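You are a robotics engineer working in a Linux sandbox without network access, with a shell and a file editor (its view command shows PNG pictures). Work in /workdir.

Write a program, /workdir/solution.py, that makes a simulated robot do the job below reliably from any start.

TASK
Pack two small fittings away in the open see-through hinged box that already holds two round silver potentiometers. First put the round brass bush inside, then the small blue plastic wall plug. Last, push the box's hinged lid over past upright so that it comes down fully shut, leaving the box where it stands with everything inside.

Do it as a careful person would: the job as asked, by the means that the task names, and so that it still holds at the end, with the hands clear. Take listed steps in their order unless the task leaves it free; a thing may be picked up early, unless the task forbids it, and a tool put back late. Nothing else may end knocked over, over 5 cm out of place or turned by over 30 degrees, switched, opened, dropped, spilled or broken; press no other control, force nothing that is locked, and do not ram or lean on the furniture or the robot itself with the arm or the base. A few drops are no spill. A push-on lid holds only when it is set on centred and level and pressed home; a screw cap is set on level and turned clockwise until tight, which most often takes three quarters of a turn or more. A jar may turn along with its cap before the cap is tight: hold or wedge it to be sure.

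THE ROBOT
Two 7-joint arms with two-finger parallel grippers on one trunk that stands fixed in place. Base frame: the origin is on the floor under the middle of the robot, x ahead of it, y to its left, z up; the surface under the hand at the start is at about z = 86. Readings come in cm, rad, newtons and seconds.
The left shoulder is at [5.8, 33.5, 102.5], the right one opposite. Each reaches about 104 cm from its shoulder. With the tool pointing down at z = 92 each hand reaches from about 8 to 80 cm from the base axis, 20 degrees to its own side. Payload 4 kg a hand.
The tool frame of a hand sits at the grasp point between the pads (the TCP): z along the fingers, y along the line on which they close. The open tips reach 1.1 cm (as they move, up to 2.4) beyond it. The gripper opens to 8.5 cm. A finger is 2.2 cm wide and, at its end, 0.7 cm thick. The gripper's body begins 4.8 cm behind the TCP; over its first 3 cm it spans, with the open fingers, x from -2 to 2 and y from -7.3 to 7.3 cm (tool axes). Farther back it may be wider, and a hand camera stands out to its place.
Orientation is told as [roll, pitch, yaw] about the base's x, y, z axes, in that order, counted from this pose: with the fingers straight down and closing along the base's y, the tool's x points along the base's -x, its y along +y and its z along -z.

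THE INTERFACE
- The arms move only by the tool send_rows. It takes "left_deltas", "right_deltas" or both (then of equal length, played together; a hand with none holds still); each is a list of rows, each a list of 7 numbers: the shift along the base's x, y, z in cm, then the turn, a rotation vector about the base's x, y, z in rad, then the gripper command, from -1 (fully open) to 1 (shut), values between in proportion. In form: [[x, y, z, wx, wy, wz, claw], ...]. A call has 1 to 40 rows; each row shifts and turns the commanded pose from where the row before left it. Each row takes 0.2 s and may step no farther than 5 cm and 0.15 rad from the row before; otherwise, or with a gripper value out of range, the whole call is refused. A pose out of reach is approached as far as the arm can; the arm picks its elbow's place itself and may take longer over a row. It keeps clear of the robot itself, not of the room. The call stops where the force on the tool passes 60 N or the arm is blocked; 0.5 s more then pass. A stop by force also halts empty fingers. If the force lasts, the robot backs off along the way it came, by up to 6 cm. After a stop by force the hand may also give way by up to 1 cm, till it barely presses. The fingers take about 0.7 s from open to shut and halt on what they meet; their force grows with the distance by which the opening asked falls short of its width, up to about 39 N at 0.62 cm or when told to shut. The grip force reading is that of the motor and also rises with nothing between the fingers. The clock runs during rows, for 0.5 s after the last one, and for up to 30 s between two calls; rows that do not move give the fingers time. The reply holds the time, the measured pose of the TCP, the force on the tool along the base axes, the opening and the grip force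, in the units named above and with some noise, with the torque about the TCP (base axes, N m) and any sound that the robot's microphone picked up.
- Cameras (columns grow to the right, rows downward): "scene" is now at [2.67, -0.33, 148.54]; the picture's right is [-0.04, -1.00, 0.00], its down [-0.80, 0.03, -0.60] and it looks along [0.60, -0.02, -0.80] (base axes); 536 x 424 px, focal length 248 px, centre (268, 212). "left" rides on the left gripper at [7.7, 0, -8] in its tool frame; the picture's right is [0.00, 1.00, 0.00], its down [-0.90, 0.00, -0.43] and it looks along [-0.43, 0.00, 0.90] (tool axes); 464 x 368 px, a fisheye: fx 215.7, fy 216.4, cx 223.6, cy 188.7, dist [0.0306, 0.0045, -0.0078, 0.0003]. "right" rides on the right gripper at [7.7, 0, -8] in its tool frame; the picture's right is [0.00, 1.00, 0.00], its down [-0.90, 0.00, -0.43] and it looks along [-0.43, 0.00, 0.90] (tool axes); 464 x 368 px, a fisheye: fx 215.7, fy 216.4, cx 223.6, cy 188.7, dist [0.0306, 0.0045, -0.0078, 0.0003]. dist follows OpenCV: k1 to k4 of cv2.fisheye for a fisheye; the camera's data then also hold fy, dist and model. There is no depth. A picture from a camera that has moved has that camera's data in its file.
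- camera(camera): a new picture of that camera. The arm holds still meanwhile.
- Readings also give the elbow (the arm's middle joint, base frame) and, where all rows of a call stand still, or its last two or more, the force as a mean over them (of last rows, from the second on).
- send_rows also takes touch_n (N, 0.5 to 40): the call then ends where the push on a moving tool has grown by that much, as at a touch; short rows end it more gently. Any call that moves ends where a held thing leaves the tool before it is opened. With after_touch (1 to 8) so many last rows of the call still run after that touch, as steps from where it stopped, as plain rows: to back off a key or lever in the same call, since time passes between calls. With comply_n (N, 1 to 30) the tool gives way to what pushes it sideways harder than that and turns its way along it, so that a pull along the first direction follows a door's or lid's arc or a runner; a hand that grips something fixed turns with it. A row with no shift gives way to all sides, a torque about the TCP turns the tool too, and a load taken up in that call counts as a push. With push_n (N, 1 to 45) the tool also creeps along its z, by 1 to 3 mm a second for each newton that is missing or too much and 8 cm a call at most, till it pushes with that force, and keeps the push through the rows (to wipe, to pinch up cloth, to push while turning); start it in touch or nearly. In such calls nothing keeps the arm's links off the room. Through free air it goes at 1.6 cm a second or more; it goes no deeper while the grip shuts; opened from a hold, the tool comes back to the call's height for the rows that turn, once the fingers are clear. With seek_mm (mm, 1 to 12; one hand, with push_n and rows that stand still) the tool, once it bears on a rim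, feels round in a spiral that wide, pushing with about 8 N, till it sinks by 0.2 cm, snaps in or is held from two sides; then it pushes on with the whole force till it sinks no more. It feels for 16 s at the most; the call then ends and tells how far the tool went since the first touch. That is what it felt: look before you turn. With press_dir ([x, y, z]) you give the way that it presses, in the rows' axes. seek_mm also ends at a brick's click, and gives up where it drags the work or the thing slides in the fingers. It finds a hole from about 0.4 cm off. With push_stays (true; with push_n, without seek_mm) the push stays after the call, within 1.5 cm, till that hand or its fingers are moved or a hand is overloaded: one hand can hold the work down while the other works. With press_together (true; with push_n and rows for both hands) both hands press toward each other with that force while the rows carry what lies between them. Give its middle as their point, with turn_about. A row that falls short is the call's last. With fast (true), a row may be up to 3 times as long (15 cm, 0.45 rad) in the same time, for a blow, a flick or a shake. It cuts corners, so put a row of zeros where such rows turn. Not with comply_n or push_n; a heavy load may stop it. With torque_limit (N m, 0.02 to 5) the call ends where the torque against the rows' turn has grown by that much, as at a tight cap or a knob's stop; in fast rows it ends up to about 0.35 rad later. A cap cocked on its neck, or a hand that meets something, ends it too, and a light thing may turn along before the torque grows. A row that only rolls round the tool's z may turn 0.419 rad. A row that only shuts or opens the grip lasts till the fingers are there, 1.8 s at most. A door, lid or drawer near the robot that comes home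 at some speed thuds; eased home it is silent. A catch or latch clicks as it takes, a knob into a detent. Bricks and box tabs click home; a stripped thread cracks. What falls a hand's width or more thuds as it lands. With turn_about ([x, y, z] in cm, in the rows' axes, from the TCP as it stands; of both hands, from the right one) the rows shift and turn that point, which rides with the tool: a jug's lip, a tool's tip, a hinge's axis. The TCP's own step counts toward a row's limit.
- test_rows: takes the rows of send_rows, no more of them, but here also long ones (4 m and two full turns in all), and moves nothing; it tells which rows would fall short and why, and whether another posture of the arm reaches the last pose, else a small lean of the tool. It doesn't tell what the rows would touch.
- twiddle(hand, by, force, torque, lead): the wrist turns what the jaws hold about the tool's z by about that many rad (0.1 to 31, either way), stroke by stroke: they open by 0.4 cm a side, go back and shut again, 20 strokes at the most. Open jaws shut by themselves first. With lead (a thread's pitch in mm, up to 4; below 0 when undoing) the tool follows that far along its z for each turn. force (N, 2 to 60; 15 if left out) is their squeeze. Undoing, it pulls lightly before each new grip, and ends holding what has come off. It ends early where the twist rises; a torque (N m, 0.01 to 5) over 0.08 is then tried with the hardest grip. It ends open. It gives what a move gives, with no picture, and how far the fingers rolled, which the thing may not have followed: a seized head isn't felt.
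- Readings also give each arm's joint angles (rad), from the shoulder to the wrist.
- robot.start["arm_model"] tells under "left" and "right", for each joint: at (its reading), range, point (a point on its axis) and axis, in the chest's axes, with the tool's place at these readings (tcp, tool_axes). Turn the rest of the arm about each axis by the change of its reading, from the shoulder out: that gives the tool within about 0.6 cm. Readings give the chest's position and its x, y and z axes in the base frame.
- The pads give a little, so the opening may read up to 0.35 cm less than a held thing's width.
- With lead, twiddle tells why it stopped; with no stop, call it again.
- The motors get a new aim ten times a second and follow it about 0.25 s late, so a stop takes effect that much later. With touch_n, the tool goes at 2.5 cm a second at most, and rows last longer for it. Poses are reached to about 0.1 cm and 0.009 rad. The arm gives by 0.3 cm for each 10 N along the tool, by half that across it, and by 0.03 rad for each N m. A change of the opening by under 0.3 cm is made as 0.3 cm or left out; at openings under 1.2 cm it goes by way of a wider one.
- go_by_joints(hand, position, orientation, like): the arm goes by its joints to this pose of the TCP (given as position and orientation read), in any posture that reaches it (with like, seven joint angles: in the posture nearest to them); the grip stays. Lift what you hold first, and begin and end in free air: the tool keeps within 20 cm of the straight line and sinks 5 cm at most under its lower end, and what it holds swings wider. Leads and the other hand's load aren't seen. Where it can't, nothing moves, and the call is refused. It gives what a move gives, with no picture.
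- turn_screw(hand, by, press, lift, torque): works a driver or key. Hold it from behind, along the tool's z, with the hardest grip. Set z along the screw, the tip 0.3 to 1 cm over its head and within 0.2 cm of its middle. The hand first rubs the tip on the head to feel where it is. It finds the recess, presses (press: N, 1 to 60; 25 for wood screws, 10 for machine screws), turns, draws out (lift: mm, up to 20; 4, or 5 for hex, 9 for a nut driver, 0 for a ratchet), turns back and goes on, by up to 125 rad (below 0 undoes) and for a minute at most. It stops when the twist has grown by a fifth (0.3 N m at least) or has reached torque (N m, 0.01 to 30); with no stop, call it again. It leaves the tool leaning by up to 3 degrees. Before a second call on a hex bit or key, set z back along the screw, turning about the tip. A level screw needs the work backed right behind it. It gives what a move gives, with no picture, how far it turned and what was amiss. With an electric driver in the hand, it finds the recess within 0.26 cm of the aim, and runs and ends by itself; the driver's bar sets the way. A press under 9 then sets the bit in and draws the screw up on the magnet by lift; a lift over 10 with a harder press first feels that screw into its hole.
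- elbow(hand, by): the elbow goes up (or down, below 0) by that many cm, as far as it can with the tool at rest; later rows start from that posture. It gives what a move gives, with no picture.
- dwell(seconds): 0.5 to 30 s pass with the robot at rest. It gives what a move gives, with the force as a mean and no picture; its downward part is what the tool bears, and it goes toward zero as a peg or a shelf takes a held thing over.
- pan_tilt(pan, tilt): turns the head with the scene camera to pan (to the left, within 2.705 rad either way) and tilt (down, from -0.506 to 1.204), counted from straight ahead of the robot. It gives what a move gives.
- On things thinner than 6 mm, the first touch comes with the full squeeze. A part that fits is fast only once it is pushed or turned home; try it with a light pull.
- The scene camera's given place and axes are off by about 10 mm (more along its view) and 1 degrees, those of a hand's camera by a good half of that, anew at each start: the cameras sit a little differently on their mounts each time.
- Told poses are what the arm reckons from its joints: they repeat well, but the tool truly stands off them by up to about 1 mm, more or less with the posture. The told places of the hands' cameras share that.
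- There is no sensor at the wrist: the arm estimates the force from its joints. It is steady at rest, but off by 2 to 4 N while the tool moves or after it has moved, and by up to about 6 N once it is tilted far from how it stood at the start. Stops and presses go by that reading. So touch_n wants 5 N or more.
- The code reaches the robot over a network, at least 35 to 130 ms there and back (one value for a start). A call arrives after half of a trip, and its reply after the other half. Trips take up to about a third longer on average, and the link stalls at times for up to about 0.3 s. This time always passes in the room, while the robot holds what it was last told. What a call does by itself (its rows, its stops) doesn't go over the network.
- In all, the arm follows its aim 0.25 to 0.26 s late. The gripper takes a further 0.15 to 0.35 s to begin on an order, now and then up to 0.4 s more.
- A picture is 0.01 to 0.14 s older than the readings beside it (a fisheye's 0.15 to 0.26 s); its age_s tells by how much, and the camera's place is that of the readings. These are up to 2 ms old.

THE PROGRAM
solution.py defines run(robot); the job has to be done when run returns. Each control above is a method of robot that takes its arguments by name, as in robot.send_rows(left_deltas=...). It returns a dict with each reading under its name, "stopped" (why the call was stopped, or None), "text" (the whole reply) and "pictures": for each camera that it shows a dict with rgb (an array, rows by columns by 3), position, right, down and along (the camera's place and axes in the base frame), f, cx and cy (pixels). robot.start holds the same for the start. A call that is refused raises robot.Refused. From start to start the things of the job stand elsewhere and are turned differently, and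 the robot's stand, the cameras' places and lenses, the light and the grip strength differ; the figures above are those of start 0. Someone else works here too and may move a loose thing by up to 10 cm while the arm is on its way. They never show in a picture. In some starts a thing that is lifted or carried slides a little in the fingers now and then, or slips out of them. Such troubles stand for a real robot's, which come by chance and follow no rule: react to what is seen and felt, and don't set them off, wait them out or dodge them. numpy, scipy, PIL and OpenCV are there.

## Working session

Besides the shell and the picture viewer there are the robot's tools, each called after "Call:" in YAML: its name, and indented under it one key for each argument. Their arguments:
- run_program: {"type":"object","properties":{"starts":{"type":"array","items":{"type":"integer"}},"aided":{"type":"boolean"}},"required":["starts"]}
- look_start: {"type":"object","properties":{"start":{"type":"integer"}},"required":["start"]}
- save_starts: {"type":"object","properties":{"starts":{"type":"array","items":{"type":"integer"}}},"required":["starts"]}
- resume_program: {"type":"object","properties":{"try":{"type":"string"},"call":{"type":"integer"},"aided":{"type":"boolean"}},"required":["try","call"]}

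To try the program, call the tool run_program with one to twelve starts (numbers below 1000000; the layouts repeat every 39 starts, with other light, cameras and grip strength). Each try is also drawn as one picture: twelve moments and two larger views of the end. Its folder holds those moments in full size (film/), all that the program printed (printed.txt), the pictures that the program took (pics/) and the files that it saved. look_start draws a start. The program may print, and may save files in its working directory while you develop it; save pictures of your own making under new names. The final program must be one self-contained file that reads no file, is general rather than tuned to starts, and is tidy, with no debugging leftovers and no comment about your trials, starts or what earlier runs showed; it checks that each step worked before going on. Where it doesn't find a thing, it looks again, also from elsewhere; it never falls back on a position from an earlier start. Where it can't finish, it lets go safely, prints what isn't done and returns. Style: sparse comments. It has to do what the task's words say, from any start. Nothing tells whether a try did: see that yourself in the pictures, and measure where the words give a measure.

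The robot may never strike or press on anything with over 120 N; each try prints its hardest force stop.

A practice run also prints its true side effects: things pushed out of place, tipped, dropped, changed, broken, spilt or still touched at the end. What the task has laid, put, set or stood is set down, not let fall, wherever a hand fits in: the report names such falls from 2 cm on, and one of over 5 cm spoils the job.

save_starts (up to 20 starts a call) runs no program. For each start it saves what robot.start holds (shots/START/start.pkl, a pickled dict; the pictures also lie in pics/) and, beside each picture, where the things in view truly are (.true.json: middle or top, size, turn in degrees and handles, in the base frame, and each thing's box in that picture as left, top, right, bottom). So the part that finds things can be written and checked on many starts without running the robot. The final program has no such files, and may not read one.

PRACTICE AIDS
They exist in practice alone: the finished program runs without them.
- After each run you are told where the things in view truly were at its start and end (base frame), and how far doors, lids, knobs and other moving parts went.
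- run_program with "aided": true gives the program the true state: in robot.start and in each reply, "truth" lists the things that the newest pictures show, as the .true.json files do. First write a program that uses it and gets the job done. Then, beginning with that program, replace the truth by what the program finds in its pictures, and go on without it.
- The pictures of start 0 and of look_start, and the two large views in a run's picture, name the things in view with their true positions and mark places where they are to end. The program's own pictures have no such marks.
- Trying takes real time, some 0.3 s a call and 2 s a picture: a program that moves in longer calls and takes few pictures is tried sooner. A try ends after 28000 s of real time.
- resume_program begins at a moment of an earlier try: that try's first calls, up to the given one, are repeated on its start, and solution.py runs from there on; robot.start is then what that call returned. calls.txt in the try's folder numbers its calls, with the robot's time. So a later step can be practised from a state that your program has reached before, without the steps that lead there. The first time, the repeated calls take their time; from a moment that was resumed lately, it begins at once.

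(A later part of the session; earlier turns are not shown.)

Call:
run_program:
  starts: [383017,28732,462737,531400,213257,187364,338299,84402,425256,386282,771906,750234]
  aided: false

```text
start 383017: the program ran to its end; ended at 212 s after 95 calls; force stops 0; side effects: none; picture: runs/024_start383017/film.png
truly, at the start (base frame, cm): brass guide bush middle [61.0, 18.0, 86.9], turned -90.0 degrees; clear parts box middle [62.0, 3.0, 87.8], turned -90.0 degrees; blue wall plug middle [59.0, -13.3, 86.2], turned -90.0 degrees; clear box lid middle [66.8, 3.0, 92.5], turned to 120.0 degrees (shut 0.0, open 120.0); volume potentiometer middle [62.0, 6.2, 87.3], turned -90.0 degrees; volume potentiometer middle [62.0, -0.1, 87.3], turned -74.0 degrees; tape hook middle [54.3, 45.2, 87.2], slid to -0.0 (shut 0.0, open 4.5); tester switch middle [73.9, 19.6, 88.0], turned to -12.0 degrees (shut -12.0, open 12.0); small tape measure middle [56.5, 48.4, 87.3], turned -90.0 degrees; router switch middle [78.6, 2.0, 98.9], turned to -12.0 degrees (shut -12.0, open 12.0); coil tester middle [79.0, 24.0, 88.1], turned -90.0 degrees; mahogany chip middle [75.0, 34.0, 86.5], turned -75.0 degrees; router battery middle [82.5, 2.0, 105.0], turned -90.0 degrees
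truly, at the end (base frame, cm): brass guide bush middle [60.9, 3.0, 87.3], turned -146.0 degrees; clear parts box middle [61.9, 3.0, 87.8], turned -90.0 degrees; blue wall plug middle [63.3, 3.1, 86.6], turned -88.0 degrees; clear box lid middle [61.8, 3.0, 89.8], turned to -0.0 degrees (shut 0.0, open 120.0); tape hook middle [54.3, 45.2, 87.2], slid to -0.0 (shut 0.0, open 4.5); small tape measure middle [56.5, 48.4, 87.3], turned -90.0 degrees; vice jaw middle [42.1, 52.0, 81.2], slid to -0.0 (shut 0.0, open 10.0); vice handle middle [42.0, 51.2, 76.7], turned to -0.0 degrees (shut 0.0, open 4500.0); maple chip middle [72.5, -49.0, 86.5], turned -71.0 degrees; mahogany chip middle [75.0, 34.0, 86.5], turned -75.0 degrees; tapered maple offcut middle [70.6, 57.0, 86.3], turned -90.0 degrees; tester switch middle [73.9, 19.6, 88.0], turned to -12.0 degrees (shut -12.0, open 12.0)
truly, parts that move: clear box lid turns from 0 (shut) to 120 (open) degrees: 120 at the start, -0 to 120 on the way, -0 at the end; tape hook slides from 0 (shut) to 45 (open) mm: -0 at the start, -0 to -0 on the way, -0 at the end; tester switch turns from -12 (shut) to 12 (open) degrees: -12 at the start, -12 to -12 on the way, -12 at the end; router switch turns from -12 (shut) to 12 (open) degrees: -12 at the start, -12 to -12 on the way, -12 at the end; vice jaw slides from 0 (shut) to 100 (open) mm: -0 at the start, -0 to -0 on the way, -0 at the end; long clamp head slides from -40 (shut) to 39 (open) mm: 0 at the start, 0 to 0 on the way, 0 at the end; vice handle turns from 0 (shut) to 4500 (open) degrees: -0 at the start, -0 to -0 on the way, -0 at the end; long clamp jaw slides from -3 (shut) to 8 (open) mm: -0.5 at the start, -0.5 to -0.5 on the way, -0.5 at the end
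Not done: the wall plug is not in the box.

start 28732: the program ran to its end; ended at 181 s after 87 calls; force stops 0; side effects: none; picture: runs/024_start28732/film.png
truly, at the start (base frame, cm): brass guide bush middle [56.0, 13.0, 86.9], turned -90.0 degrees; clear parts box middle [57.0, -2.0, 87.8], turned -90.0 degrees; blue wall plug middle [54.0, -18.3, 86.2], turned -90.0 degrees; clear box lid middle [61.8, -2.0, 92.5], turned to 120.0 degrees (shut 0.0, open 120.0); volume potentiometer middle [57.0, 1.2, 87.3], turned -90.0 degrees; volume potentiometer middle [57.0, -5.1, 87.3], turned -74.0 degrees; tester switch middle [68.9, 14.6, 88.0], turned to -12.0 degrees (shut -12.0, open 12.0); tape hook middle [49.3, 40.2, 87.2], slid to -0.0 (shut 0.0, open 4.5); router switch middle [73.6, -3.0, 98.9], turned to -12.0 degrees (shut -12.0, open 12.0); small tape measure middle [51.5, 43.4, 87.3], turned -90.0 degrees; coil tester middle [74.0, 19.0, 88.1], turned -90.0 degrees; mahogany chip middle [70.0, 29.0, 86.5], turned -75.0 degrees; cream spare pickup middle [74.5, 10.5, 87.0], turned 2.0 degrees; router battery middle [77.5, -3.0, 105.0], turned -90.0 degrees; white spare pickup middle [74.5, 6.5, 87.0], turned -3.0 degrees; router motor middle [77.5, -3.0, 96.1], slid to -0.0 (shut 0.0, open 2.2)
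truly, at the end (base frame, cm): brass guide bush middle [56.0, -1.9, 87.3], turned -103.0 degrees; clear parts box middle [57.0, -2.0, 87.8], turned -90.0 degrees; blue wall plug middle [58.4, -2.1, 86.6], turned -86.0 degrees; clear box lid middle [56.9, -2.0, 89.8], turned to -0.0 degrees (shut 0.0, open 120.0); small tape measure middle [51.5, 43.4, 87.3], turned -90.0 degrees; vice jaw middle [37.1, 47.0, 81.2], slid to -0.0 (shut 0.0, open 10.0); long clamp head middle [36.1, 67.0, 94.7], slid to 0.0 (shut -4.0, open 3.9); vice handle middle [37.0, 46.2, 76.7], turned to -0.0 degrees (shut 0.0, open 4500.0); long clamp jaw middle [34.6, 68.0, 91.1], slid to -0.05 (shut -0.3, open 0.8); tapered maple offcut middle [65.6, 52.0, 86.3], turned -90.0 degrees; maple chip middle [67.5, -54.0, 86.5], turned -71.0 degrees; mahogany chip middle [70.0, 29.0, 86.5], turned -75.0 degrees; black marker pen middle [69.7, 53.1, 86.7], turned -91.0 degrees; maple brace middle [74.2, -43.0, 86.9], turned -90.0 degrees; thin maple offcut middle [60.9, 66.6, 86.2], turned -90.0 degrees; mahogany brace middle [74.7, -48.5, 86.9], turned -90.0 degrees
truly, parts that move: clear box lid turns from 0 (shut) to 120 (open) degrees: 120 at the start, -0 to 120 on the way, -0 at the end; tester switch turns from -12 (shut) to 12 (open) degrees: -12 at the start, -12 to -12 on the way, -12 at the end; tape hook slides from 0 (shut) to 45 (open) mm: -0 at the start, -0 to -0 on the way, -0 at the end; router switch turns from -12 (shut) to 12 (open) degrees: -12 at the start, -12 to -12 on the way, -12 at the end; router motor slides from 0 (shut) to 22 (open) mm: -0 at the start, -0 to -0 on the way, -0 at the end; vice jaw slides from 0 (shut) to 100 (open) mm: -0 at the start, -0 to -0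 on the way, -0 at the end; long clamp head slides from -40 (shut) to 39 (open) mm: 0 at the start, 0 to 0 on the way, 0 at the end; vice handle turns from 0 (shut) to 4500 (open) degrees: -0 at the start, -0 to -0 on the way, -0 at the end
Done: both fittings are in the box and its lid is shut.

start 462737: the program ran to its end; ended at 187 s after 84 calls; force stops 0; side effects: none; picture: runs/024_start462737/film.png
truly, at the start (base frame, cm): brass guide bush middle [61.0, 23.0, 86.9], turned -90.0 degrees; clear parts box middle [62.0, 8.0, 87.8], turned -90.0 degrees; clear box lid middle [66.8, 8.0, 92.5], turned to 120.0 degrees (shut 0.0, open 120.0); volume potentiometer middle [62.0, 4.9, 87.3], turned -74.0 degrees
truly, at the end (base frame, cm): brass guide bush middle [61.0, 7.9, 87.3], turned -97.0 degrees; clear parts box middle [62.1, 7.9, 87.8], turned -89.0 degrees; blue wall plug middle [63.5, 8.0, 86.6], turned -92.0 degrees; clear box lid middle [62.0, 7.9, 89.8], turned to -0.0 degrees (shut 0.0, open 120.0); tape hook middle [54.3, 50.2, 87.2], slid to -0.0 (shut 0.0, open 4.5); small tape measure middle [56.5, 53.4, 87.3], turned -90.0 degrees; vice jaw middle [42.1, 57.0, 81.2], slid to -0.0 (shut 0.0, open 10.0); vice handle middle [42.0, 56.2, 76.7], turned to -0.0 degrees (shut 0.0, open 4500.0); long clamp handle middle [40.4, 77.7, 101.5], turned to -100.0 degrees (shut -540.0, open 1440.0); maple chip middle [72.5, -44.0, 86.5], turned -71.0 degrees; potentiometer shaft middle [62.3, 11.1, 88.7], turned to 0.0 degrees (shut 0.0, open 300.0); long clamp head middle [41.1, 77.0, 94.7], slid to 0.0 (shut -4.0, open 3.9); mahogany chip middle [75.0, 39.0, 86.5], turned -75.0 degrees; volume potentiometer middle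 [62.0, 11.1, 87.3], turned -89.0 degrees; tester switch middle [73.9, 24.6, 88.0], turned to -12.0 degrees (shut -12.0, open 12.0); walnut chip middle [73.5, -53.5, 86.5], turned -101.0 degrees
truly, parts that move: clear box lid turns from 0 (shut) to 120 (open) degrees: 120 at the start, -0 to 120 on the way, -0 at the end; tape hook slides from 0 (shut) to 45 (open) mm: -0 at the start, -0 to -0 on the way, -0 at the end; vice jaw slides from 0 (shut) to 100 (open) mm: -0 at the start, -0 to -0 on the way, -0 at the end; vice handle turns from 0 (shut) to 4500 (open) degrees: -0 at the start, -0 to -0 on the way, -0 at the end; long clamp handle turns from -540 (shut) to 1440 (open) degrees: -100 at the start, -100 to -100 on the way, -100 at the end; long clamp head slides from -40 (shut) to 39 (open) mm: 0 at the start, 0 to 0 on the way, 0 at the end; tester switch turns from -12 (shut) to 12 (open) degrees: -12 at the start, -12 to -12 on the way, -12 at the end; long clamp jaw slides from -3 (shut) to 8 (open) mm: -0.5 at the start, -0.5 to -0.5 on the way, -0.5 at the end
Done: both fittings are in the box and its lid is shut.

start 531400: the program ran to its end; ended at 166 s after 82 calls; force stops 0; side effects: none; picture: runs/024_start531400/film.png
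truly, at the start (base frame, cm): brass guide bush middle [61.0, 28.0, 86.9], turned -90.0 degrees; clear parts box middle [62.0, 13.0, 87.8], turned -90.0 degrees; blue wall plug middle [59.0, -3.3, 86.2], turned -90.0 degrees; clear box lid middle [66.8, 13.0, 92.5], turned to 120.0 degrees (shut 0.0, open 120.0); tape hook middle [54.3, 55.2, 87.2], slid to -0.0 (shut 0.0, open 4.5); volume potentiometer middle [62.0, 16.2, 87.3], turned -90.0 degrees; volume potentiometer middle [62.0, 9.9, 87.3], turned -74.0 degrees; small tape measure middle [56.5, 58.4, 87.3], turned -90.0 degrees; tester switch middle [73.9, 29.6, 88.0], turned to -12.0 degrees (shut -12.0, open 12.0); mahogany chip middle [75.0, 44.0, 86.5], turned -75.0 degrees; vice jaw middle [42.1, 62.0, 81.2], slid to -0.0 (shut 0.0, open 10.0); router switch middle [78.6, 12.0, 98.9], turned to -12.0 degrees (shut -12.0, open 12.0); coil tester middle [79.0, 34.0, 88.1], turned -90.0 degrees; ash practice blank middle [81.0, -10.0, 87.9], turned -90.0 degrees; router battery middle [82.5, 12.0, 105.0], turned -90.0 degrees; cream spare pickup middle [79.5, 25.5, 87.0], turned 2.0 degrees
truly, at the end (base frame, cm): brass guide bush middle [60.9, 13.0, 87.3], turned -99.0 degrees; clear parts box middle [62.0, 13.0, 87.8], turned -90.0 degrees; blue wall plug middle [64.0, 13.0, 86.6], turned -85.0 degrees; clear box lid middle [61.9, 13.0, 89.8], turned to -0.0 degrees (shut 0.0, open 120.0); tape hook middle [54.3, 55.2, 87.2], slid to -0.0 (shut 0.0, open 4.5); small tape measure middle [56.5, 58.4, 87.3], turned -90.0 degrees; potentiometer shaft middle [62.3, 16.2, 88.7], turned to 0.0 degrees (shut 0.0, open 300.0); vice jaw middle [42.1, 62.0, 81.2], slid to -0.0 (shut 0.0, open 10.0); volume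 potentiometer middle [62.0, 16.2, 87.3], turned -90.0 degrees; maple chip middle [72.5, -39.0, 86.5], turned -71.0 degrees; tester switch middle [73.9, 29.6, 88.0], turned to -12.0 degrees (shut -12.0, open 12.0); walnut chip middle [73.5, -48.5, 86.5], turned -101.0 degrees; vice handle middle [42.0, 61.2, 76.7], turned to -0.0 degrees (shut 0.0, open 4500.0); mahogany chip middle [75.0, 44.0, 86.5], turned -75.0 degrees; potentiometer shaft middle [62.3, 10.0, 88.7], turned to 0.0 degrees (shut 0.0, open 300.0); maple heel block middle [77.0, -42.0, 87.5], turned -90.0 degrees
truly, parts that move: clear box lid turns from 0 (shut) to 120 (open) degrees: 120 at the start, -0 to 120 on the way, -0 at the end; tape hook slides from 0 (shut) to 45 (open) mm: -0 at the start, -0 to -0 on the way, -0 at the end; tester switch turns from -12 (shut) to 12 (open) degrees: -12 at the start, -12 to -12 on the way, -12 at the end; vice jaw slides from 0 (shut) to 100 (open) mm: -0 at the start, -0 to -0 on the way, -0 at the end; router switch turns from -12 (shut) to 12 (open) degrees: -12 at the start, -12 to -12 on the way, -12 at the end; vice handle turns from 0 (shut) to 4500 (open) degrees: -0 at the start, -0 to -0 on the way, -0 at the end; router motor slides from 0 (shut) to 22 (open) mm: -0 at the start, -0 to -0 on the way, -0 at the end; router bit turns from 0 (shut) to 360 (open) degrees: -0 at the start, -0 to -0 on the way, -0 at the end
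Done: both fittings are in the box and its lid is shut.

start 213257: the program ran to its end; ended at 194 s after 84 calls; force stops 0; side effects: none; picture: runs/024_start213257/film.png
truly, at the start (base frame, cm): brass guide bush middle [61.0, 8.0, 86.9], turned -90.0 degrees; clear parts box middle [62.0, -7.0, 87.8], turned -90.0 degrees; blue wall plug middle [59.0, -23.3, 86.2], turned -90.0 degrees; clear box lid middle [66.8, -7.0, 92.5], turned to 120.0 degrees (shut 0.0, open 120.0); long clamp handle middle [40.3, 62.7, 101.5], turned to -100.0 degrees (shut -540.0, open 1440.0); long clamp head middle [41.1, 62.0, 94.7], slid to 0.0 (shut -4.0, open 3.9); long clamp jaw middle [39.6, 63.1, 91.1], slid to -0.05 (shut -0.3, open 0.8); long bass pickup middle [24.7, 81.6, 92.9], turned -90.0 degrees; long bar clamp middle [38.6, 64.4, 80.0], turned -90.0 degrees; oak routing template middle [34.7, 81.8, 91.2], turned -90.0 degrees; bass guitar body middle [35.5, 77.9, 89.3], turned -90.0 degrees; vice jaw middle [42.1, 42.0, 81.2], slid to -0.0 (shut 0.0, open 10.0); black bass bridge middle [19.6, 77.8, 91.5], turned -87.0 degrees; small tape measure middle [56.5, 38.4, 87.3], turned -90.0 degrees; tape hook middle [54.3, 35.3, 87.2], slid to -0.0 (shut 0.0, open 4.5); vice handle middle [42.0, 41.2, 76.7], turned to -0.0 degrees (shut 0.0, open 4500.0)
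truly, at the end (base frame, cm): brass guide bush middle [61.0, -6.9, 87.3], turned -97.0 degrees; clear parts box middle [62.1, -7.0, 87.8], turned -90.0 degrees; blue wall plug middle [63.4, -6.9, 86.6], turned -89.0 degrees; clear box lid middle [62.0, -7.0, 89.8], turned to -0.0 degrees (shut 0.0, open 120.0); small tape measure middle [56.5, 38.4, 87.3], turned -90.0 degrees; vice jaw middle [42.1, 42.0, 81.2], slid to -0.0 (shut 0.0, open 10.0); vice handle middle [42.0, 41.2, 76.7], turned to -0.0 degrees (shut 0.0, open 4500.0); long bar clamp middle [38.6, 64.4, 80.0], turned -90.0 degrees; tapered maple offcut middle [70.6, 47.0, 86.3], turned -90.0 degrees; thin maple offcut middle [65.9, 61.6, 86.2], turned -90.0 degrees; potentiometer shaft middle [62.4, -10.0, 88.7], turned to 0.0 degrees (shut 0.0, open 300.0); black marker pen middle [74.7, 48.1, 86.7], turned -91.0 degrees; volume potentiometer middle [62.1, -10.1, 87.3], turned -74.0 degrees; mahogany chip middle [75.0, 24.0, 86.5], turned -75.0 degrees; maple chip middle [72.5, -59.0, 86.5], turned -71.0 degrees
truly, parts that move: clear box lid turns from 0 (shut) to 120 (open) degrees: 120 at the start, -0 to 120 on the way, -0 at the end; long clamp handle turns from -540 (shut) to 1440 (open) degrees: -100 at the start, -100 to -100 on the way, -100 at the end; long clamp head slides from -40 (shut) to 39 (open) mm: 0 at the start, 0 to 0 on the way, 0 at the end; long clamp jaw slides from -3 (shut) to 8 (open) mm: -0.5 at the start, -0.5 to -0.5 on the way, -0.5 at the end; vice jaw slides from 0 (shut) to 100 (open) mm: -0 at the start, -0 to -0 on the way, -0 at the end; tape hook slides from 0 (shut) to 45 (open) mm: -0 at the start, -0 to -0 on the way, -0 at the end; vice handle turns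 from 0 (shut) to 4500 (open) degrees: -0 at the start, -0 to -0 on the way, -0 at the end; tester switch turns from -12 (shut) to 12 (open) degrees: -12 at the start, -12 to -12 on the way, -12 at the end
Done: both fittings are in the box and its lid is shut.

start 187364: the program ran to its end; ended at 179 s after 84 calls; force stops 0; side effects: none; picture: runs/024_start187364/film.png
truly, at the start (base frame, cm): brass guide bush middle [51.0, 23.0, 86.9], turned -90.0 degrees; clear parts box middle [52.0, 8.0, 87.8], turned -90.0 degrees; blue wall plug middle [49.0, -8.3, 86.2], turned -90.0 degrees; clear box lid middle [56.8, 8.0, 92.5], turned to 120.0 degrees (shut 0.0, open 120.0); volume potentiometer middle [52.0, 4.9, 87.3], turned -74.0 degrees; volume potentiometer middle [52.0, 11.2, 87.3], turned -90.0 degrees; router switch middle [68.6, 7.0, 98.9], turned to -12.0 degrees (shut -12.0, open 12.0); router battery middle [72.5, 7.0, 105.0], turned -90.0 degrees; tester switch middle [63.9, 24.6, 88.0], turned to -12.0 degrees (shut -12.0, open 12.0)
truly, at the end (base frame, cm): brass guide bush middle [51.1, 8.0, 87.3], turned -107.0 degrees; clear parts box middle [52.1, 8.0, 87.8], turned -90.0 degrees; blue wall plug middle [53.7, 8.1, 86.6], turned -90.0 degrees; clear box lid middle [52.0, 8.0, 89.8], turned to -0.0 degrees (shut 0.0, open 120.0); small tape measure middle [46.5, 53.4, 87.3], turned -90.0 degrees; maple chip middle [62.5, -44.0, 86.5], turned -71.0 degrees; mahogany chip middle [65.0, 39.0, 86.5], turned -75.0 degrees; tester switch middle [63.9, 24.6, 88.0], turned to -12.0 degrees (shut -12.0, open 12.0); maple heel block middle [67.0, -47.0, 87.5], turned -90.0 degrees; walnut chip middle [63.5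, -53.5, 86.5], turned -101.0 degrees; vice jaw middle [32.1, 57.0, 81.2], slid to -0.0 (shut 0.0, open 10.0); coil tester middle [69.0, 29.0, 88.1], turned -90.0 degrees; potentiometer shaft middle [52.4, 11.2, 88.7], turned to 0.0 degrees (shut 0.0, open 300.0); mahogany brace middle [69.8, -38.5, 86.9], turned -90.0 degrees; maple brace middle [69.3, -33.0, 86.9], turned -90.0 degrees; volume potentiometer middle [52.1, 11.2, 87.3], turned -90.0 degrees
truly, parts that move: clear box lid turns from 0 (shut) to 120 (open) degrees: 120 at the start, -0 to 120 on the way, -0 at the end; router switch turns from -12 (shut) to 12 (open) degrees: -12 at the start, -12 to -12 on the way, -12 at the end; tester switch turns from -12 (shut) to 12 (open) degrees: -12 at the start, -12 to -12 on the way, -12 at the end; tape hook slides from 0 (shut) to 45 (open) mm: -0 at the start, -0 to -0 on the way, -0 at the end; vice jaw slides from 0 (shut) to 100 (open) mm: -0 at the start, -0 to -0 on the way, -0 at the end; vice handle turns from 0 (shut) to 4500 (open) degrees: -0 at the start, -0 to -0 on the way, -0 at the end; long clamp handle turns from -540 (shut) to 1440 (open) degrees: -100 at the start, -100 to -100 on the way, -100 at the end; router motor slides from 0 (shut) to 22 (open) mm: -0 at the start, -0 to -0 on the way, -0 at the end
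Done: both fittings are in the box and its lid is shut.

start 338299: the program ran to its end; ended at 184 s after 84 calls; force stops 0; side effects: none; picture: runs/024_start338299/film.png
truly, at the start (base frame, cm): brass guide bush middle [61.0, 18.0, 86.9], turned -90.0 degrees; clear parts box middle [62.0, 3.0, 87.8], turned -90.0 degrees; blue wall plug middle [59.0, -13.3, 86.2], turned -90.0 degrees; clear box lid middle [66.8, 3.0, 92.5], turned to 120.0 degrees (shut 0.0, open 120.0); volume potentiometer middle [62.0, 6.2, 87.3], turned -90.0 degrees; tape hook middle [54.3, 45.2, 87.2], slid to -0.0 (shut 0.0, open 4.5); volume potentiometer middle [62.0, -0.1, 87.3], turned -74.0 degrees; small tape measure middle [56.5, 48.4, 87.3], turned -90.0 degrees; tester switch middle [73.9, 19.6, 88.0], turned to -12.0 degrees (shut -12.0, open 12.0)
truly, at the end (base frame, cm): brass guide bush middle [61.1, 2.9, 87.3], turned -97.0 degrees; clear parts box middle [62.1, 3.0, 87.8], turned -89.0 degrees; blue wall plug middle [63.5, 3.0, 86.6], turned -89.0 degrees; clear box lid middle [62.0, 3.0, 89.8], turned to -0.0 degrees (shut 0.0, open 120.0); tape hook middle [54.3, 45.2, 87.2], slid to -0.0 (shut 0.0, open 4.5); small tape measure middle [56.5, 48.4, 87.3], turned -90.0 degrees; vice jaw middle [42.1, 52.0, 81.2], slid to -0.0 (shut 0.0, open 10.0); long clamp handle middle [40.4, 72.7, 101.5], turned to -100.0 degrees (shut -540.0, open 1440.0); long clamp head middle [41.1, 72.0, 94.7], slid to 0.0 (shut -4.0, open 3.9); vice handle middle [42.0, 51.2, 76.7], turned to -0.0 degrees (shut 0.0, open 4500.0); long clamp jaw middle [39.6, 73.0, 91.1], slid to -0.05 (shut -0.3, open 0.8); maple chip middle [72.5, -49.0, 86.5],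 turned -71.0 degrees; mahogany chip middle [75.0, 34.0, 86.5], turned -75.0 degrees; tapered maple offcut middle [70.6, 57.0, 86.3], turned -90.0 degrees; tester switch middle [73.9, 19.6, 88.0], turned to -12.0 degrees (shut -12.0, open 12.0)
truly, parts that move: clear box lid turns from 0 (shut) to 120 (open) degrees: 120 at the start, -0 to 120 on the way, -0 at the end; tape hook slides from 0 (shut) to 45 (open) mm: -0 at the start, -0 to -0 on the way, -0 at the end; tester switch turns from -12 (shut) to 12 (open) degrees: -12 at the start, -12 to -12 on the way, -12 at the end; vice jaw slides from 0 (shut) to 100 (open) mm: -0 at the start, -0 to -0 on the way, -0 at the end; long clamp handle turns from -540 (shut) to 1440 (open) degrees: -100 at the start, -100 to -100 on the way, -100 at the end; long clamp head slides from -40 (shut) to 39 (open) mm: 0 at the start, 0 to 0 on the way, 0 at the end; vice handle turns from 0 (shut) to 4500 (open) degrees: -0 at the start, -0 to -0 on the way, -0 at the end; long clamp jaw slides from -3 (shut) to 8 (open) mm: -0.5 at the start, -0.5 to -0.5 on the way, -0.5 at the end
Done: both fittings are in the box and its lid is shut.

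start 84402: the program ran to its end; ended at 248 s after 107 calls; force stops 0; side effects: none; picture: runs/024_start84402/film.png
truly, at the start (base frame, cm): brass guide bush middle [66.0, 13.0, 86.9], turned -90.0 degrees; clear parts box middle [67.0, -2.0, 87.8], turned -90.0 degrees; blue wall plug middle [64.0, -18.3, 86.2], turned -90.0 degrees; clear box lid middle [71.8, -2.0, 92.5], turned to 120.0 degrees (shut 0.0, open 120.0); long clamp handle middle [45.3, 67.7, 101.5], turned to -100.0 degrees (shut -540.0, open 1440.0); long clamp head middle [46.1, 67.0, 94.7], slid to 0.0 (shut -4.0, open 3.9); long clamp jaw middle [44.6, 68.0, 91.1], slid to -0.05 (shut -0.3, open 0.8); long bass pickup middle [29.8, 86.6, 92.9], turned -90.0 degrees; black bass bridge middle [24.6, 82.8, 91.5], turned -87.0 degrees; long bar clamp middle [43.6, 69.4, 80.0], turned -90.0 degrees; vice jaw middle [47.1, 47.0, 81.2], slid to -0.0 (shut 0.0, open 10.0); oak routing template middle [39.7, 86.8, 91.2], turned -90.0 degrees; bass guitar body middle [40.5, 82.9, 89.3], turned -90.0 degrees; volume potentiometer middle [67.0, -5.1, 87.3], turned -74.0 degrees; tape hook middle [59.3, 40.2, 87.2], slid to -0.0 (shut 0.0, open 4.5); small tape measure middle [61.5, 43.4, 87.3], turned -90.0 degrees
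truly, at the end (base frame, cm): brass guide bush middle [66.1, -2.1, 87.3], turned -106.0 degrees; clear parts box middle [67.1, -2.0, 87.8], turned -89.0 degrees; blue wall plug middle [68.6, -1.9, 86.6], turned -89.0 degrees; clear box lid middle [67.0, -2.0, 89.8], turned to -0.0 degrees (shut 0.0, open 120.0); tape hook middle [59.3, 40.2, 87.2], slid to -0.0 (shut 0.0, open 4.5); small tape measure middle [61.5, 43.4, 87.3], turned -90.0 degrees; vice jaw middle [47.1, 47.0, 81.2], slid to -0.0 (shut 0.0, open 10.0); vice handle middle [47.0, 46.2, 76.7], turned to -0.0 degrees (shut 0.0, open 4500.0); long bar clamp middle [43.6, 69.4, 80.0], turned -90.0 degrees
truly, parts that move: clear box lid turns from 0 (shut) to 120 (open) degrees: 120 at the start, -0 to 120 on the way, -0 at the end; long clamp handle turns from -540 (shut) to 1440 (open) degrees: -100 at the start, -100 to -100 on the way, -100 at the end; long clamp head slides from -40 (shut) to 39 (open) mm: 0 at the start, 0 to 0 on the way, 0 at the end; long clamp jaw slides from -3 (shut) to 8 (open) mm: -0.5 at the start, -0.5 to -0.5 on the way, -0.5 at the end; vice jaw slides from 0 (shut) to 100 (open) mm: -0 at the start, -0 to -0 on the way, -0 at the end; tape hook slides from 0 (shut) to 45 (open) mm: -0 at the start, -0 to -0 on the way, -0 at the end; vice handle turns from 0 (shut) to 4500 (open) degrees: -0 at the start, -0 to -0 on the way, -0 at the end; tester switch turns from -12 (shut) to 12 (open) degrees: -12 at the start, -12 to -12 on the way, -12 at the end
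Done: both fittings are in the box and its lid is shut.

start 425256: the program ran to its end; ended at 184 s after 84 calls; force stops 0; side effects: none; picture: runs/024_start425256/film.png
truly, at the start (base frame, cm): brass guide bush middle [56.0, 18.0, 86.9], turned -90.0 degrees; clear parts box middle [57.0, 3.0, 87.8], turned -90.0 degrees; blue wall plug middle [54.0, -13.3, 86.2], turned -90.0 degrees; clear box lid middle [61.8, 3.0, 92.5], turned to 120.0 degrees (shut 0.0, open 120.0); volume potentiometer middle [57.0, 6.2, 87.3], turned -90.0 degrees; volume potentiometer middle [57.0, -0.1, 87.3], turned -74.0 degrees; router switch middle [73.6, 2.0, 98.9], turned to -12.0 degrees (shut -12.0, open 12.0); tester switch middle [68.9, 19.6, 88.0], turned to -12.0 degrees (shut -12.0, open 12.0)
truly, at the end (base frame, cm): brass guide bush middle [55.9, 2.8, 87.3], turned -97.0 degrees; clear parts box middle [57.0, 3.0, 87.8], turned -90.0 degrees; blue wall plug middle [58.5, 3.0, 86.6], turned -90.0 degrees; clear box lid middle [56.9, 3.0, 89.8], turned to -0.0 degrees (shut 0.0, open 120.0); tape hook middle [49.3, 45.2, 87.2], slid to -0.0 (shut 0.0, open 4.5); small tape measure middle [51.5, 48.4, 87.3], turned -90.0 degrees; vice jaw middle [37.1, 52.0, 81.2], slid to -0.0 (shut 0.0, open 10.0); long clamp handle middle [35.4, 72.7, 101.5], turned to -100.0 degrees (shut -540.0, open 1440.0); maple chip middle [67.5, -49.0, 86.5], turned -71.0 degrees; long clamp head middle [36.1, 72.0, 94.7], slid to 0.0 (shut -4.0, open 3.9); vice handle middle [37.0, 51.2, 76.7], turned to -0.0 degrees (shut 0.0, open 4500.0); mahogany chip middle [70.0, 34.0, 86.5], turned -75.0 degrees; tapered maple offcut middle [65.6, 57.0, 86.3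], turned -90.0 degrees; long clamp jaw middle [34.6, 73.0, 91.1], slid to -0.05 (shut -0.3, open 0.8); tester switch middle [68.9, 19.6, 88.0], turned to -12.0 degrees (shut -12.0, open 12.0); maple brace middle [74.2, -38.0, 86.9], turned -90.0 degrees
truly, parts that move: clear box lid turns from 0 (shut) to 120 (open) degrees: 120 at the start, -0 to 120 on the way, -0 at the end; router switch turns from -12 (shut) to 12 (open) degrees: -12 at the start, -12 to -12 on the way, -12 at the end; tester switch turns from -12 (shut) to 12 (open) degrees: -12 at the start, -12 to -12 on the way, -12 at the end; tape hook slides from 0 (shut) to 45 (open) mm: -0 at the start, -0 to -0 on the way, -0 at the end; vice jaw slides from 0 (shut) to 100 (open) mm: -0 at the start, -0 to -0 on the way, -0 at the end; long clamp handle turns from -540 (shut) to 1440 (open) degrees: -100 at the start, -100 to -100 on the way, -100 at the end; long clamp head slides from -40 (shut) to 39 (open) mm: 0 at the start, 0 to 0 on the way, 0 at the end; vice handle turns from 0 (shut) to 4500 (open) degrees: -0 at the start, -0 to -0 on the way, -0 at the end
Done: both fittings are in the box and its lid is shut.

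start 386282: the program ran to its end; ended at 193 s after 88 calls; force stops 0; side effects: none; picture: runs/024_start386282/film.png
truly, at the start (base frame, cm): brass guide bush middle [61.0, 18.0, 86.9], turned -90.0 degrees; clear parts box middle [62.0, 3.0, 87.8], turned -90.0 degrees; blue wall plug middle [59.0, -13.3, 86.2], turned -90.0 degrees; clear box lid middle [66.8, 3.0, 92.5], turned to 120.0 degrees (shut 0.0, open 120.0); volume potentiometer middle [62.0, -0.1, 87.3], turned -74.0 degrees; volume potentiometer middle [62.0, 6.2, 87.3], turned -90.0 degrees; tape hook middle [54.3, 45.2, 87.2], slid to -0.0 (shut 0.0, open 4.5); router switch middle [78.6, 2.0, 98.9], turned to -12.0 degrees (shut -12.0, open 12.0); tester switch middle [73.9, 19.6, 88.0], turned to -12.0 degrees (shut -12.0, open 12.0); router battery middle [82.5, 2.0, 105.0], turned -90.0 degrees; small tape measure middle [56.5, 48.4, 87.3], turned -90.0 degrees; router motor middle [82.5, 2.0, 96.1], slid to -0.0 (shut 0.0, open 2.2); ash practice blank middle [81.0, -20.0, 87.9], turned -90.0 degrees
truly, at the end (base frame, cm): brass guide bush middle [61.0, 3.0, 87.3], turned -85.0 degrees; clear parts box middle [62.1, 3.0, 87.8], turned -90.0 degrees; blue wall plug middle [63.7, 3.0, 86.6], turned -90.0 degrees; clear box lid middle [62.0, 3.0, 89.8], turned to -0.0 degrees (shut 0.0, open 120.0); tape hook middle [54.3, 45.2, 87.2], slid to -0.0 (shut 0.0, open 4.5); small tape measure middle [56.5, 48.4, 87.3], turned -90.0 degrees; vice jaw middle [42.1, 52.0, 81.2], slid to -0.0 (shut 0.0, open 10.0); long clamp handle middle [40.4, 72.7, 101.5], turned to -100.0 degrees (shut -540.0, open 1440.0); long clamp head middle [41.1, 72.0, 94.7],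 slid to 0.0 (shut -4.0, open 3.9); vice handle middle [42.0, 51.2, 76.7], turned to -0.0 degrees (shut 0.0, open 4500.0); long clamp jaw middle [39.6, 73.0, 91.1], slid to -0.05 (shut -0.3, open 0.8); maple chip middle [72.5, -49.0, 86.5], turned -71.0 degrees; mahogany chip middle [75.0, 34.0, 86.5], turned -75.0 degrees; tapered maple offcut middle [70.6, 57.0, 86.3], turned -90.0 degrees; tester switch middle [73.9, 19.6, 88.0], turned to -12.0 degrees (shut -12.0, open 12.0)
truly, parts that move: clear box lid turns from 0 (shut) to 120 (open) degrees: 120 at the start, -0 to 120 on the way, -0 at the end; tape hook slides from 0 (shut) to 45 (open) mm: -0 at the start, -0 to -0 on the way, -0 at the end; router switch turns from -12 (shut) to 12 (open) degrees: -12 at the start, -12 to -12 on the way, -12 at the end; tester switch turns from -12 (shut) to 12 (open) degrees: -12 at the start, -12 to -12 on the way, -12 at the end; router motor slides from 0 (shut) to 22 (open) mm: -0 at the start, -0 to -0 on the way, -0 at the end; vice jaw slides from 0 (shut) to 100 (open) mm: -0 at the start, -0 to -0 on the way, -0 at the end; long clamp handle turns from -540 (shut) to 1440 (open) degrees: -100 at the start, -100 to -100 on the way, -100 at the end; long clamp head slides from -40 (shut) to 39 (open) mm: 0 at the start, 0 to 0 on the way, 0 at the end
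Done: both fittings are in the box and its lid is shut.

start 771906: the program ran to its end; ended at 179 s after 83 calls; force stops 0; side effects: none; picture: runs/024_start771906/film.png
truly, at the start (base frame, cm): brass guide bush middle [51.0, 13.0, 86.9], turned -90.0 degrees; clear parts box middle [52.0, -2.0, 87.8], turned -90.0 degrees; blue wall plug middle [49.0, -18.3, 86.2], turned -90.0 degrees; clear box lid middle [56.8, -2.0, 92.5], turned to 120.0 degrees (shut 0.0, open 120.0); volume potentiometer middle [52.0, -5.1, 87.3], turned -74.0 degrees; volume potentiometer middle [52.0, 1.2, 87.3], turned -90.0 degrees; router switch middle [68.6, -3.0, 98.9], turned to -12.0 degrees (shut -12.0, open 12.0); router battery middle [72.5, -3.0, 105.0], turned -90.0 degrees; beige wood middle [71.0, -24.2, 89.1], slid to 0.0 (shut 0.0, open 1.2); beige wood middle [71.0, -25.8, 89.1], slid to 0.0 (shut 0.0, open 1.2); beige wood middle [71.0, -27.4, 89.1], slid to 0.0 (shut 0.0, open 1.2); ash practice blank middle [71.0, -25.0, 87.9], turned -90.0 degrees; router motor middle [72.5, -3.0, 96.1], slid to -0.0 (shut 0.0, open 2.2); tester switch middle [63.9, 14.6, 88.0], turned to -12.0 degrees (shut -12.0, open 12.0); tape hook middle [44.3, 40.2, 87.2], slid to -0.0 (shut 0.0, open 4.5); router bit middle [72.5, -3.0, 90.2], turned to -0.0 degrees (shut 0.0, open 360.0)
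truly, at the end (base frame, cm): brass guide bush middle [50.9, -2.0, 87.3], turned -107.0 degrees; clear parts box middle [51.9, -2.0, 87.8], turned -90.0 degrees; blue wall plug middle [53.5, -2.0, 86.6], turned -90.0 degrees; clear box lid middle [51.9, -2.0, 89.8], turned to -0.0 degrees (shut 0.0, open 120.0); small tape measure middle [46.5, 43.4, 87.3], turned -90.0 degrees; vice jaw middle [32.1, 47.0, 81.2], slid to -0.0 (shut 0.0, open 10.0); tapered maple offcut middle [60.6, 52.0, 86.3], turned -90.0 degrees; mahogany chip middle [65.0, 29.0, 86.5], turned -75.0 degrees; maple chip middle [62.5, -54.0, 86.5], turned -71.0 degrees; maple brace middle [69.2, -43.0, 86.9], turned -90.0 degrees; vice handle middle [32.0, 46.2, 76.7], turned to -0.0 degrees (shut 0.0, open 4500.0); black marker pen middle [64.7, 53.1, 86.7], turned -91.0 degrees; mahogany brace middle [69.7, -48.5, 86.9], turned -90.0 degrees; maple heel block middle [67.0, -57.0, 87.5], turned -90.0 degrees; ash practice blank middle [71.0, -25.0, 87.9], turned -90.0 degrees; thin maple offcut middle [55.9, 66.6, 86.2], turned -90.0 degrees
truly, parts that move: clear box lid turns from 0 (shut) to 120 (open) degrees: 120 at the start, -0 to 120 on the way, -0 at the end; router switch turns from -12 (shut) to 12 (open) degrees: -12 at the start, -12 to -12 on the way, -12 at the end; beige wood slides from 0 (shut) to 12 (open) mm: 0 at the start, 0 to 0 on the way, 0 at the end; router motor slides from 0 (shut) to 22 (open) mm: -0 at the start, -0 to -0 on the way, -0 at the end; tester switch turns from -12 (shut) to 12 (open) degrees: -12 at the start, -12 to -12 on the way, -12 at the end; tape hook slides from 0 (shut) to 45 (open) mm: -0 at the start, -0 to -0 on the way, -0 at the end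; router bit turns from 0 (shut) to 360 (open) degrees: -0 at the start, -0 to -0 on the way, -0 at the end; long clamp handle turns from -540 (shut) to 1440 (open) degrees: -100 at the start, -100 to -100 on the way, -100 at the end
Done: both fittings are in the box and its lid is shut.

start 750234: the program ran to its end; ended at 212 s after 95 calls; force stops 0; side effects: none; picture: runs/024_start750234/film.png
truly, at the start (base frame, cm): brass guide bush middle [61.0, 18.0, 86.9], turned -90.0 degrees; clear parts box middle [62.0, 3.0, 87.8], turned -90.0 degrees; blue wall plug middle [59.0, -13.3, 86.2], turned -90.0 degrees; clear box lid middle [66.8, 3.0, 92.5], turned to 120.0 degrees (shut 0.0, open 120.0); volume potentiometer middle [62.0, 6.2, 87.3], turned -90.0 degrees; volume potentiometer middle [62.0, -0.1, 87.3], turned -74.0 degrees; tape hook middle [54.3, 45.2, 87.2], slid to -0.0 (shut 0.0, open 4.5); tester switch middle [73.9, 19.6, 88.0], turned to -12.0 degrees (shut -12.0, open 12.0); router switch middle [78.6, 2.0, 98.9], turned to -12.0 degrees (shut -12.0, open 12.0); small tape measure middle [56.5, 48.4, 87.3], turned -90.0 degrees; router battery middle [82.5, 2.0, 105.0], turned -90.0 degrees; coil tester middle [79.0, 24.0, 88.1], turned -90.0 degrees
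truly, at the end (base frame, cm): brass guide bush middle [61.1, 3.0, 87.3], turned -114.0 degrees; clear parts box middle [62.1, 3.0, 87.8], turned -89.0 degrees; blue wall plug middle [63.6, 3.2, 86.7], turned -94.0 degrees; clear box lid middle [62.0, 3.0, 89.8], turned to -0.0 degrees (shut 0.0, open 120.0); tape hook middle [54.3, 45.2, 87.2], slid to -0.0 (shut 0.0, open 4.5); small tape measure middle [56.5, 48.4, 87.3], turned -90.0 degrees; vice jaw middle [42.1, 52.0, 81.2], slid to -0.0 (shut 0.0, open 10.0); long clamp handle middle [40.4, 72.7, 101.5], turned to -100.0 degrees (shut -540.0, open 1440.0); long clamp head middle [41.1, 72.0, 94.7], slid to 0.0 (shut -4.0, open 3.9); vice handle middle [42.0, 51.2, 76.7], turned to -0.0 degrees (shut 0.0, open 4500.0); long clamp jaw middle [39.6, 73.0, 91.1], slid to -0.05 (shut -0.3, open 0.8); maple chip middle [72.5, -49.0, 86.5], turned -71.0 degrees; mahogany chip middle [75.0, 34.0, 86.5], turned -75.0 degrees; tapered maple offcut middle [70.6, 57.0, 86.3], turned -90.0 degrees; tester switch middle [73.9, 19.6, 88.0], turned to -12.0 degrees (shut -12.0, open 12.0)
truly, parts that move: clear box lid turns from 0 (shut) to 120 (open) degrees: 120 at the start, -0 to 120 on the way, -0 at the end; tape hook slides from 0 (shut) to 45 (open) mm: -0 at the start, -0 to -0 on the way, -0 at the end; tester switch turns from -12 (shut) to 12 (open) degrees: -12 at the start, -12 to -12 on the way, -12 at the end; router switch turns from -12 (shut) to 12 (open) degrees: -12 at the start, -12 to -12 on the way, -12 at the end; vice jaw slides from 0 (shut) to 100 (open) mm: -0 at the start, -0 to -0 on the way, -0 at the end; long clamp handle turns from -540 (shut) to 1440 (open) degrees: -100 at the start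, -100 to -100 on the way, -100 at the end; long clamp head slides from -40 (shut) to 39 (open) mm: 0 at the start, 0 to 0 on the way, 0 at the end; vice handle turns from 0 (shut) to 4500 (open) degrees: -0 at the start, -0 to -0 on the way, -0 at the end
Done: both fittings are in the box and its lid is shut.
```

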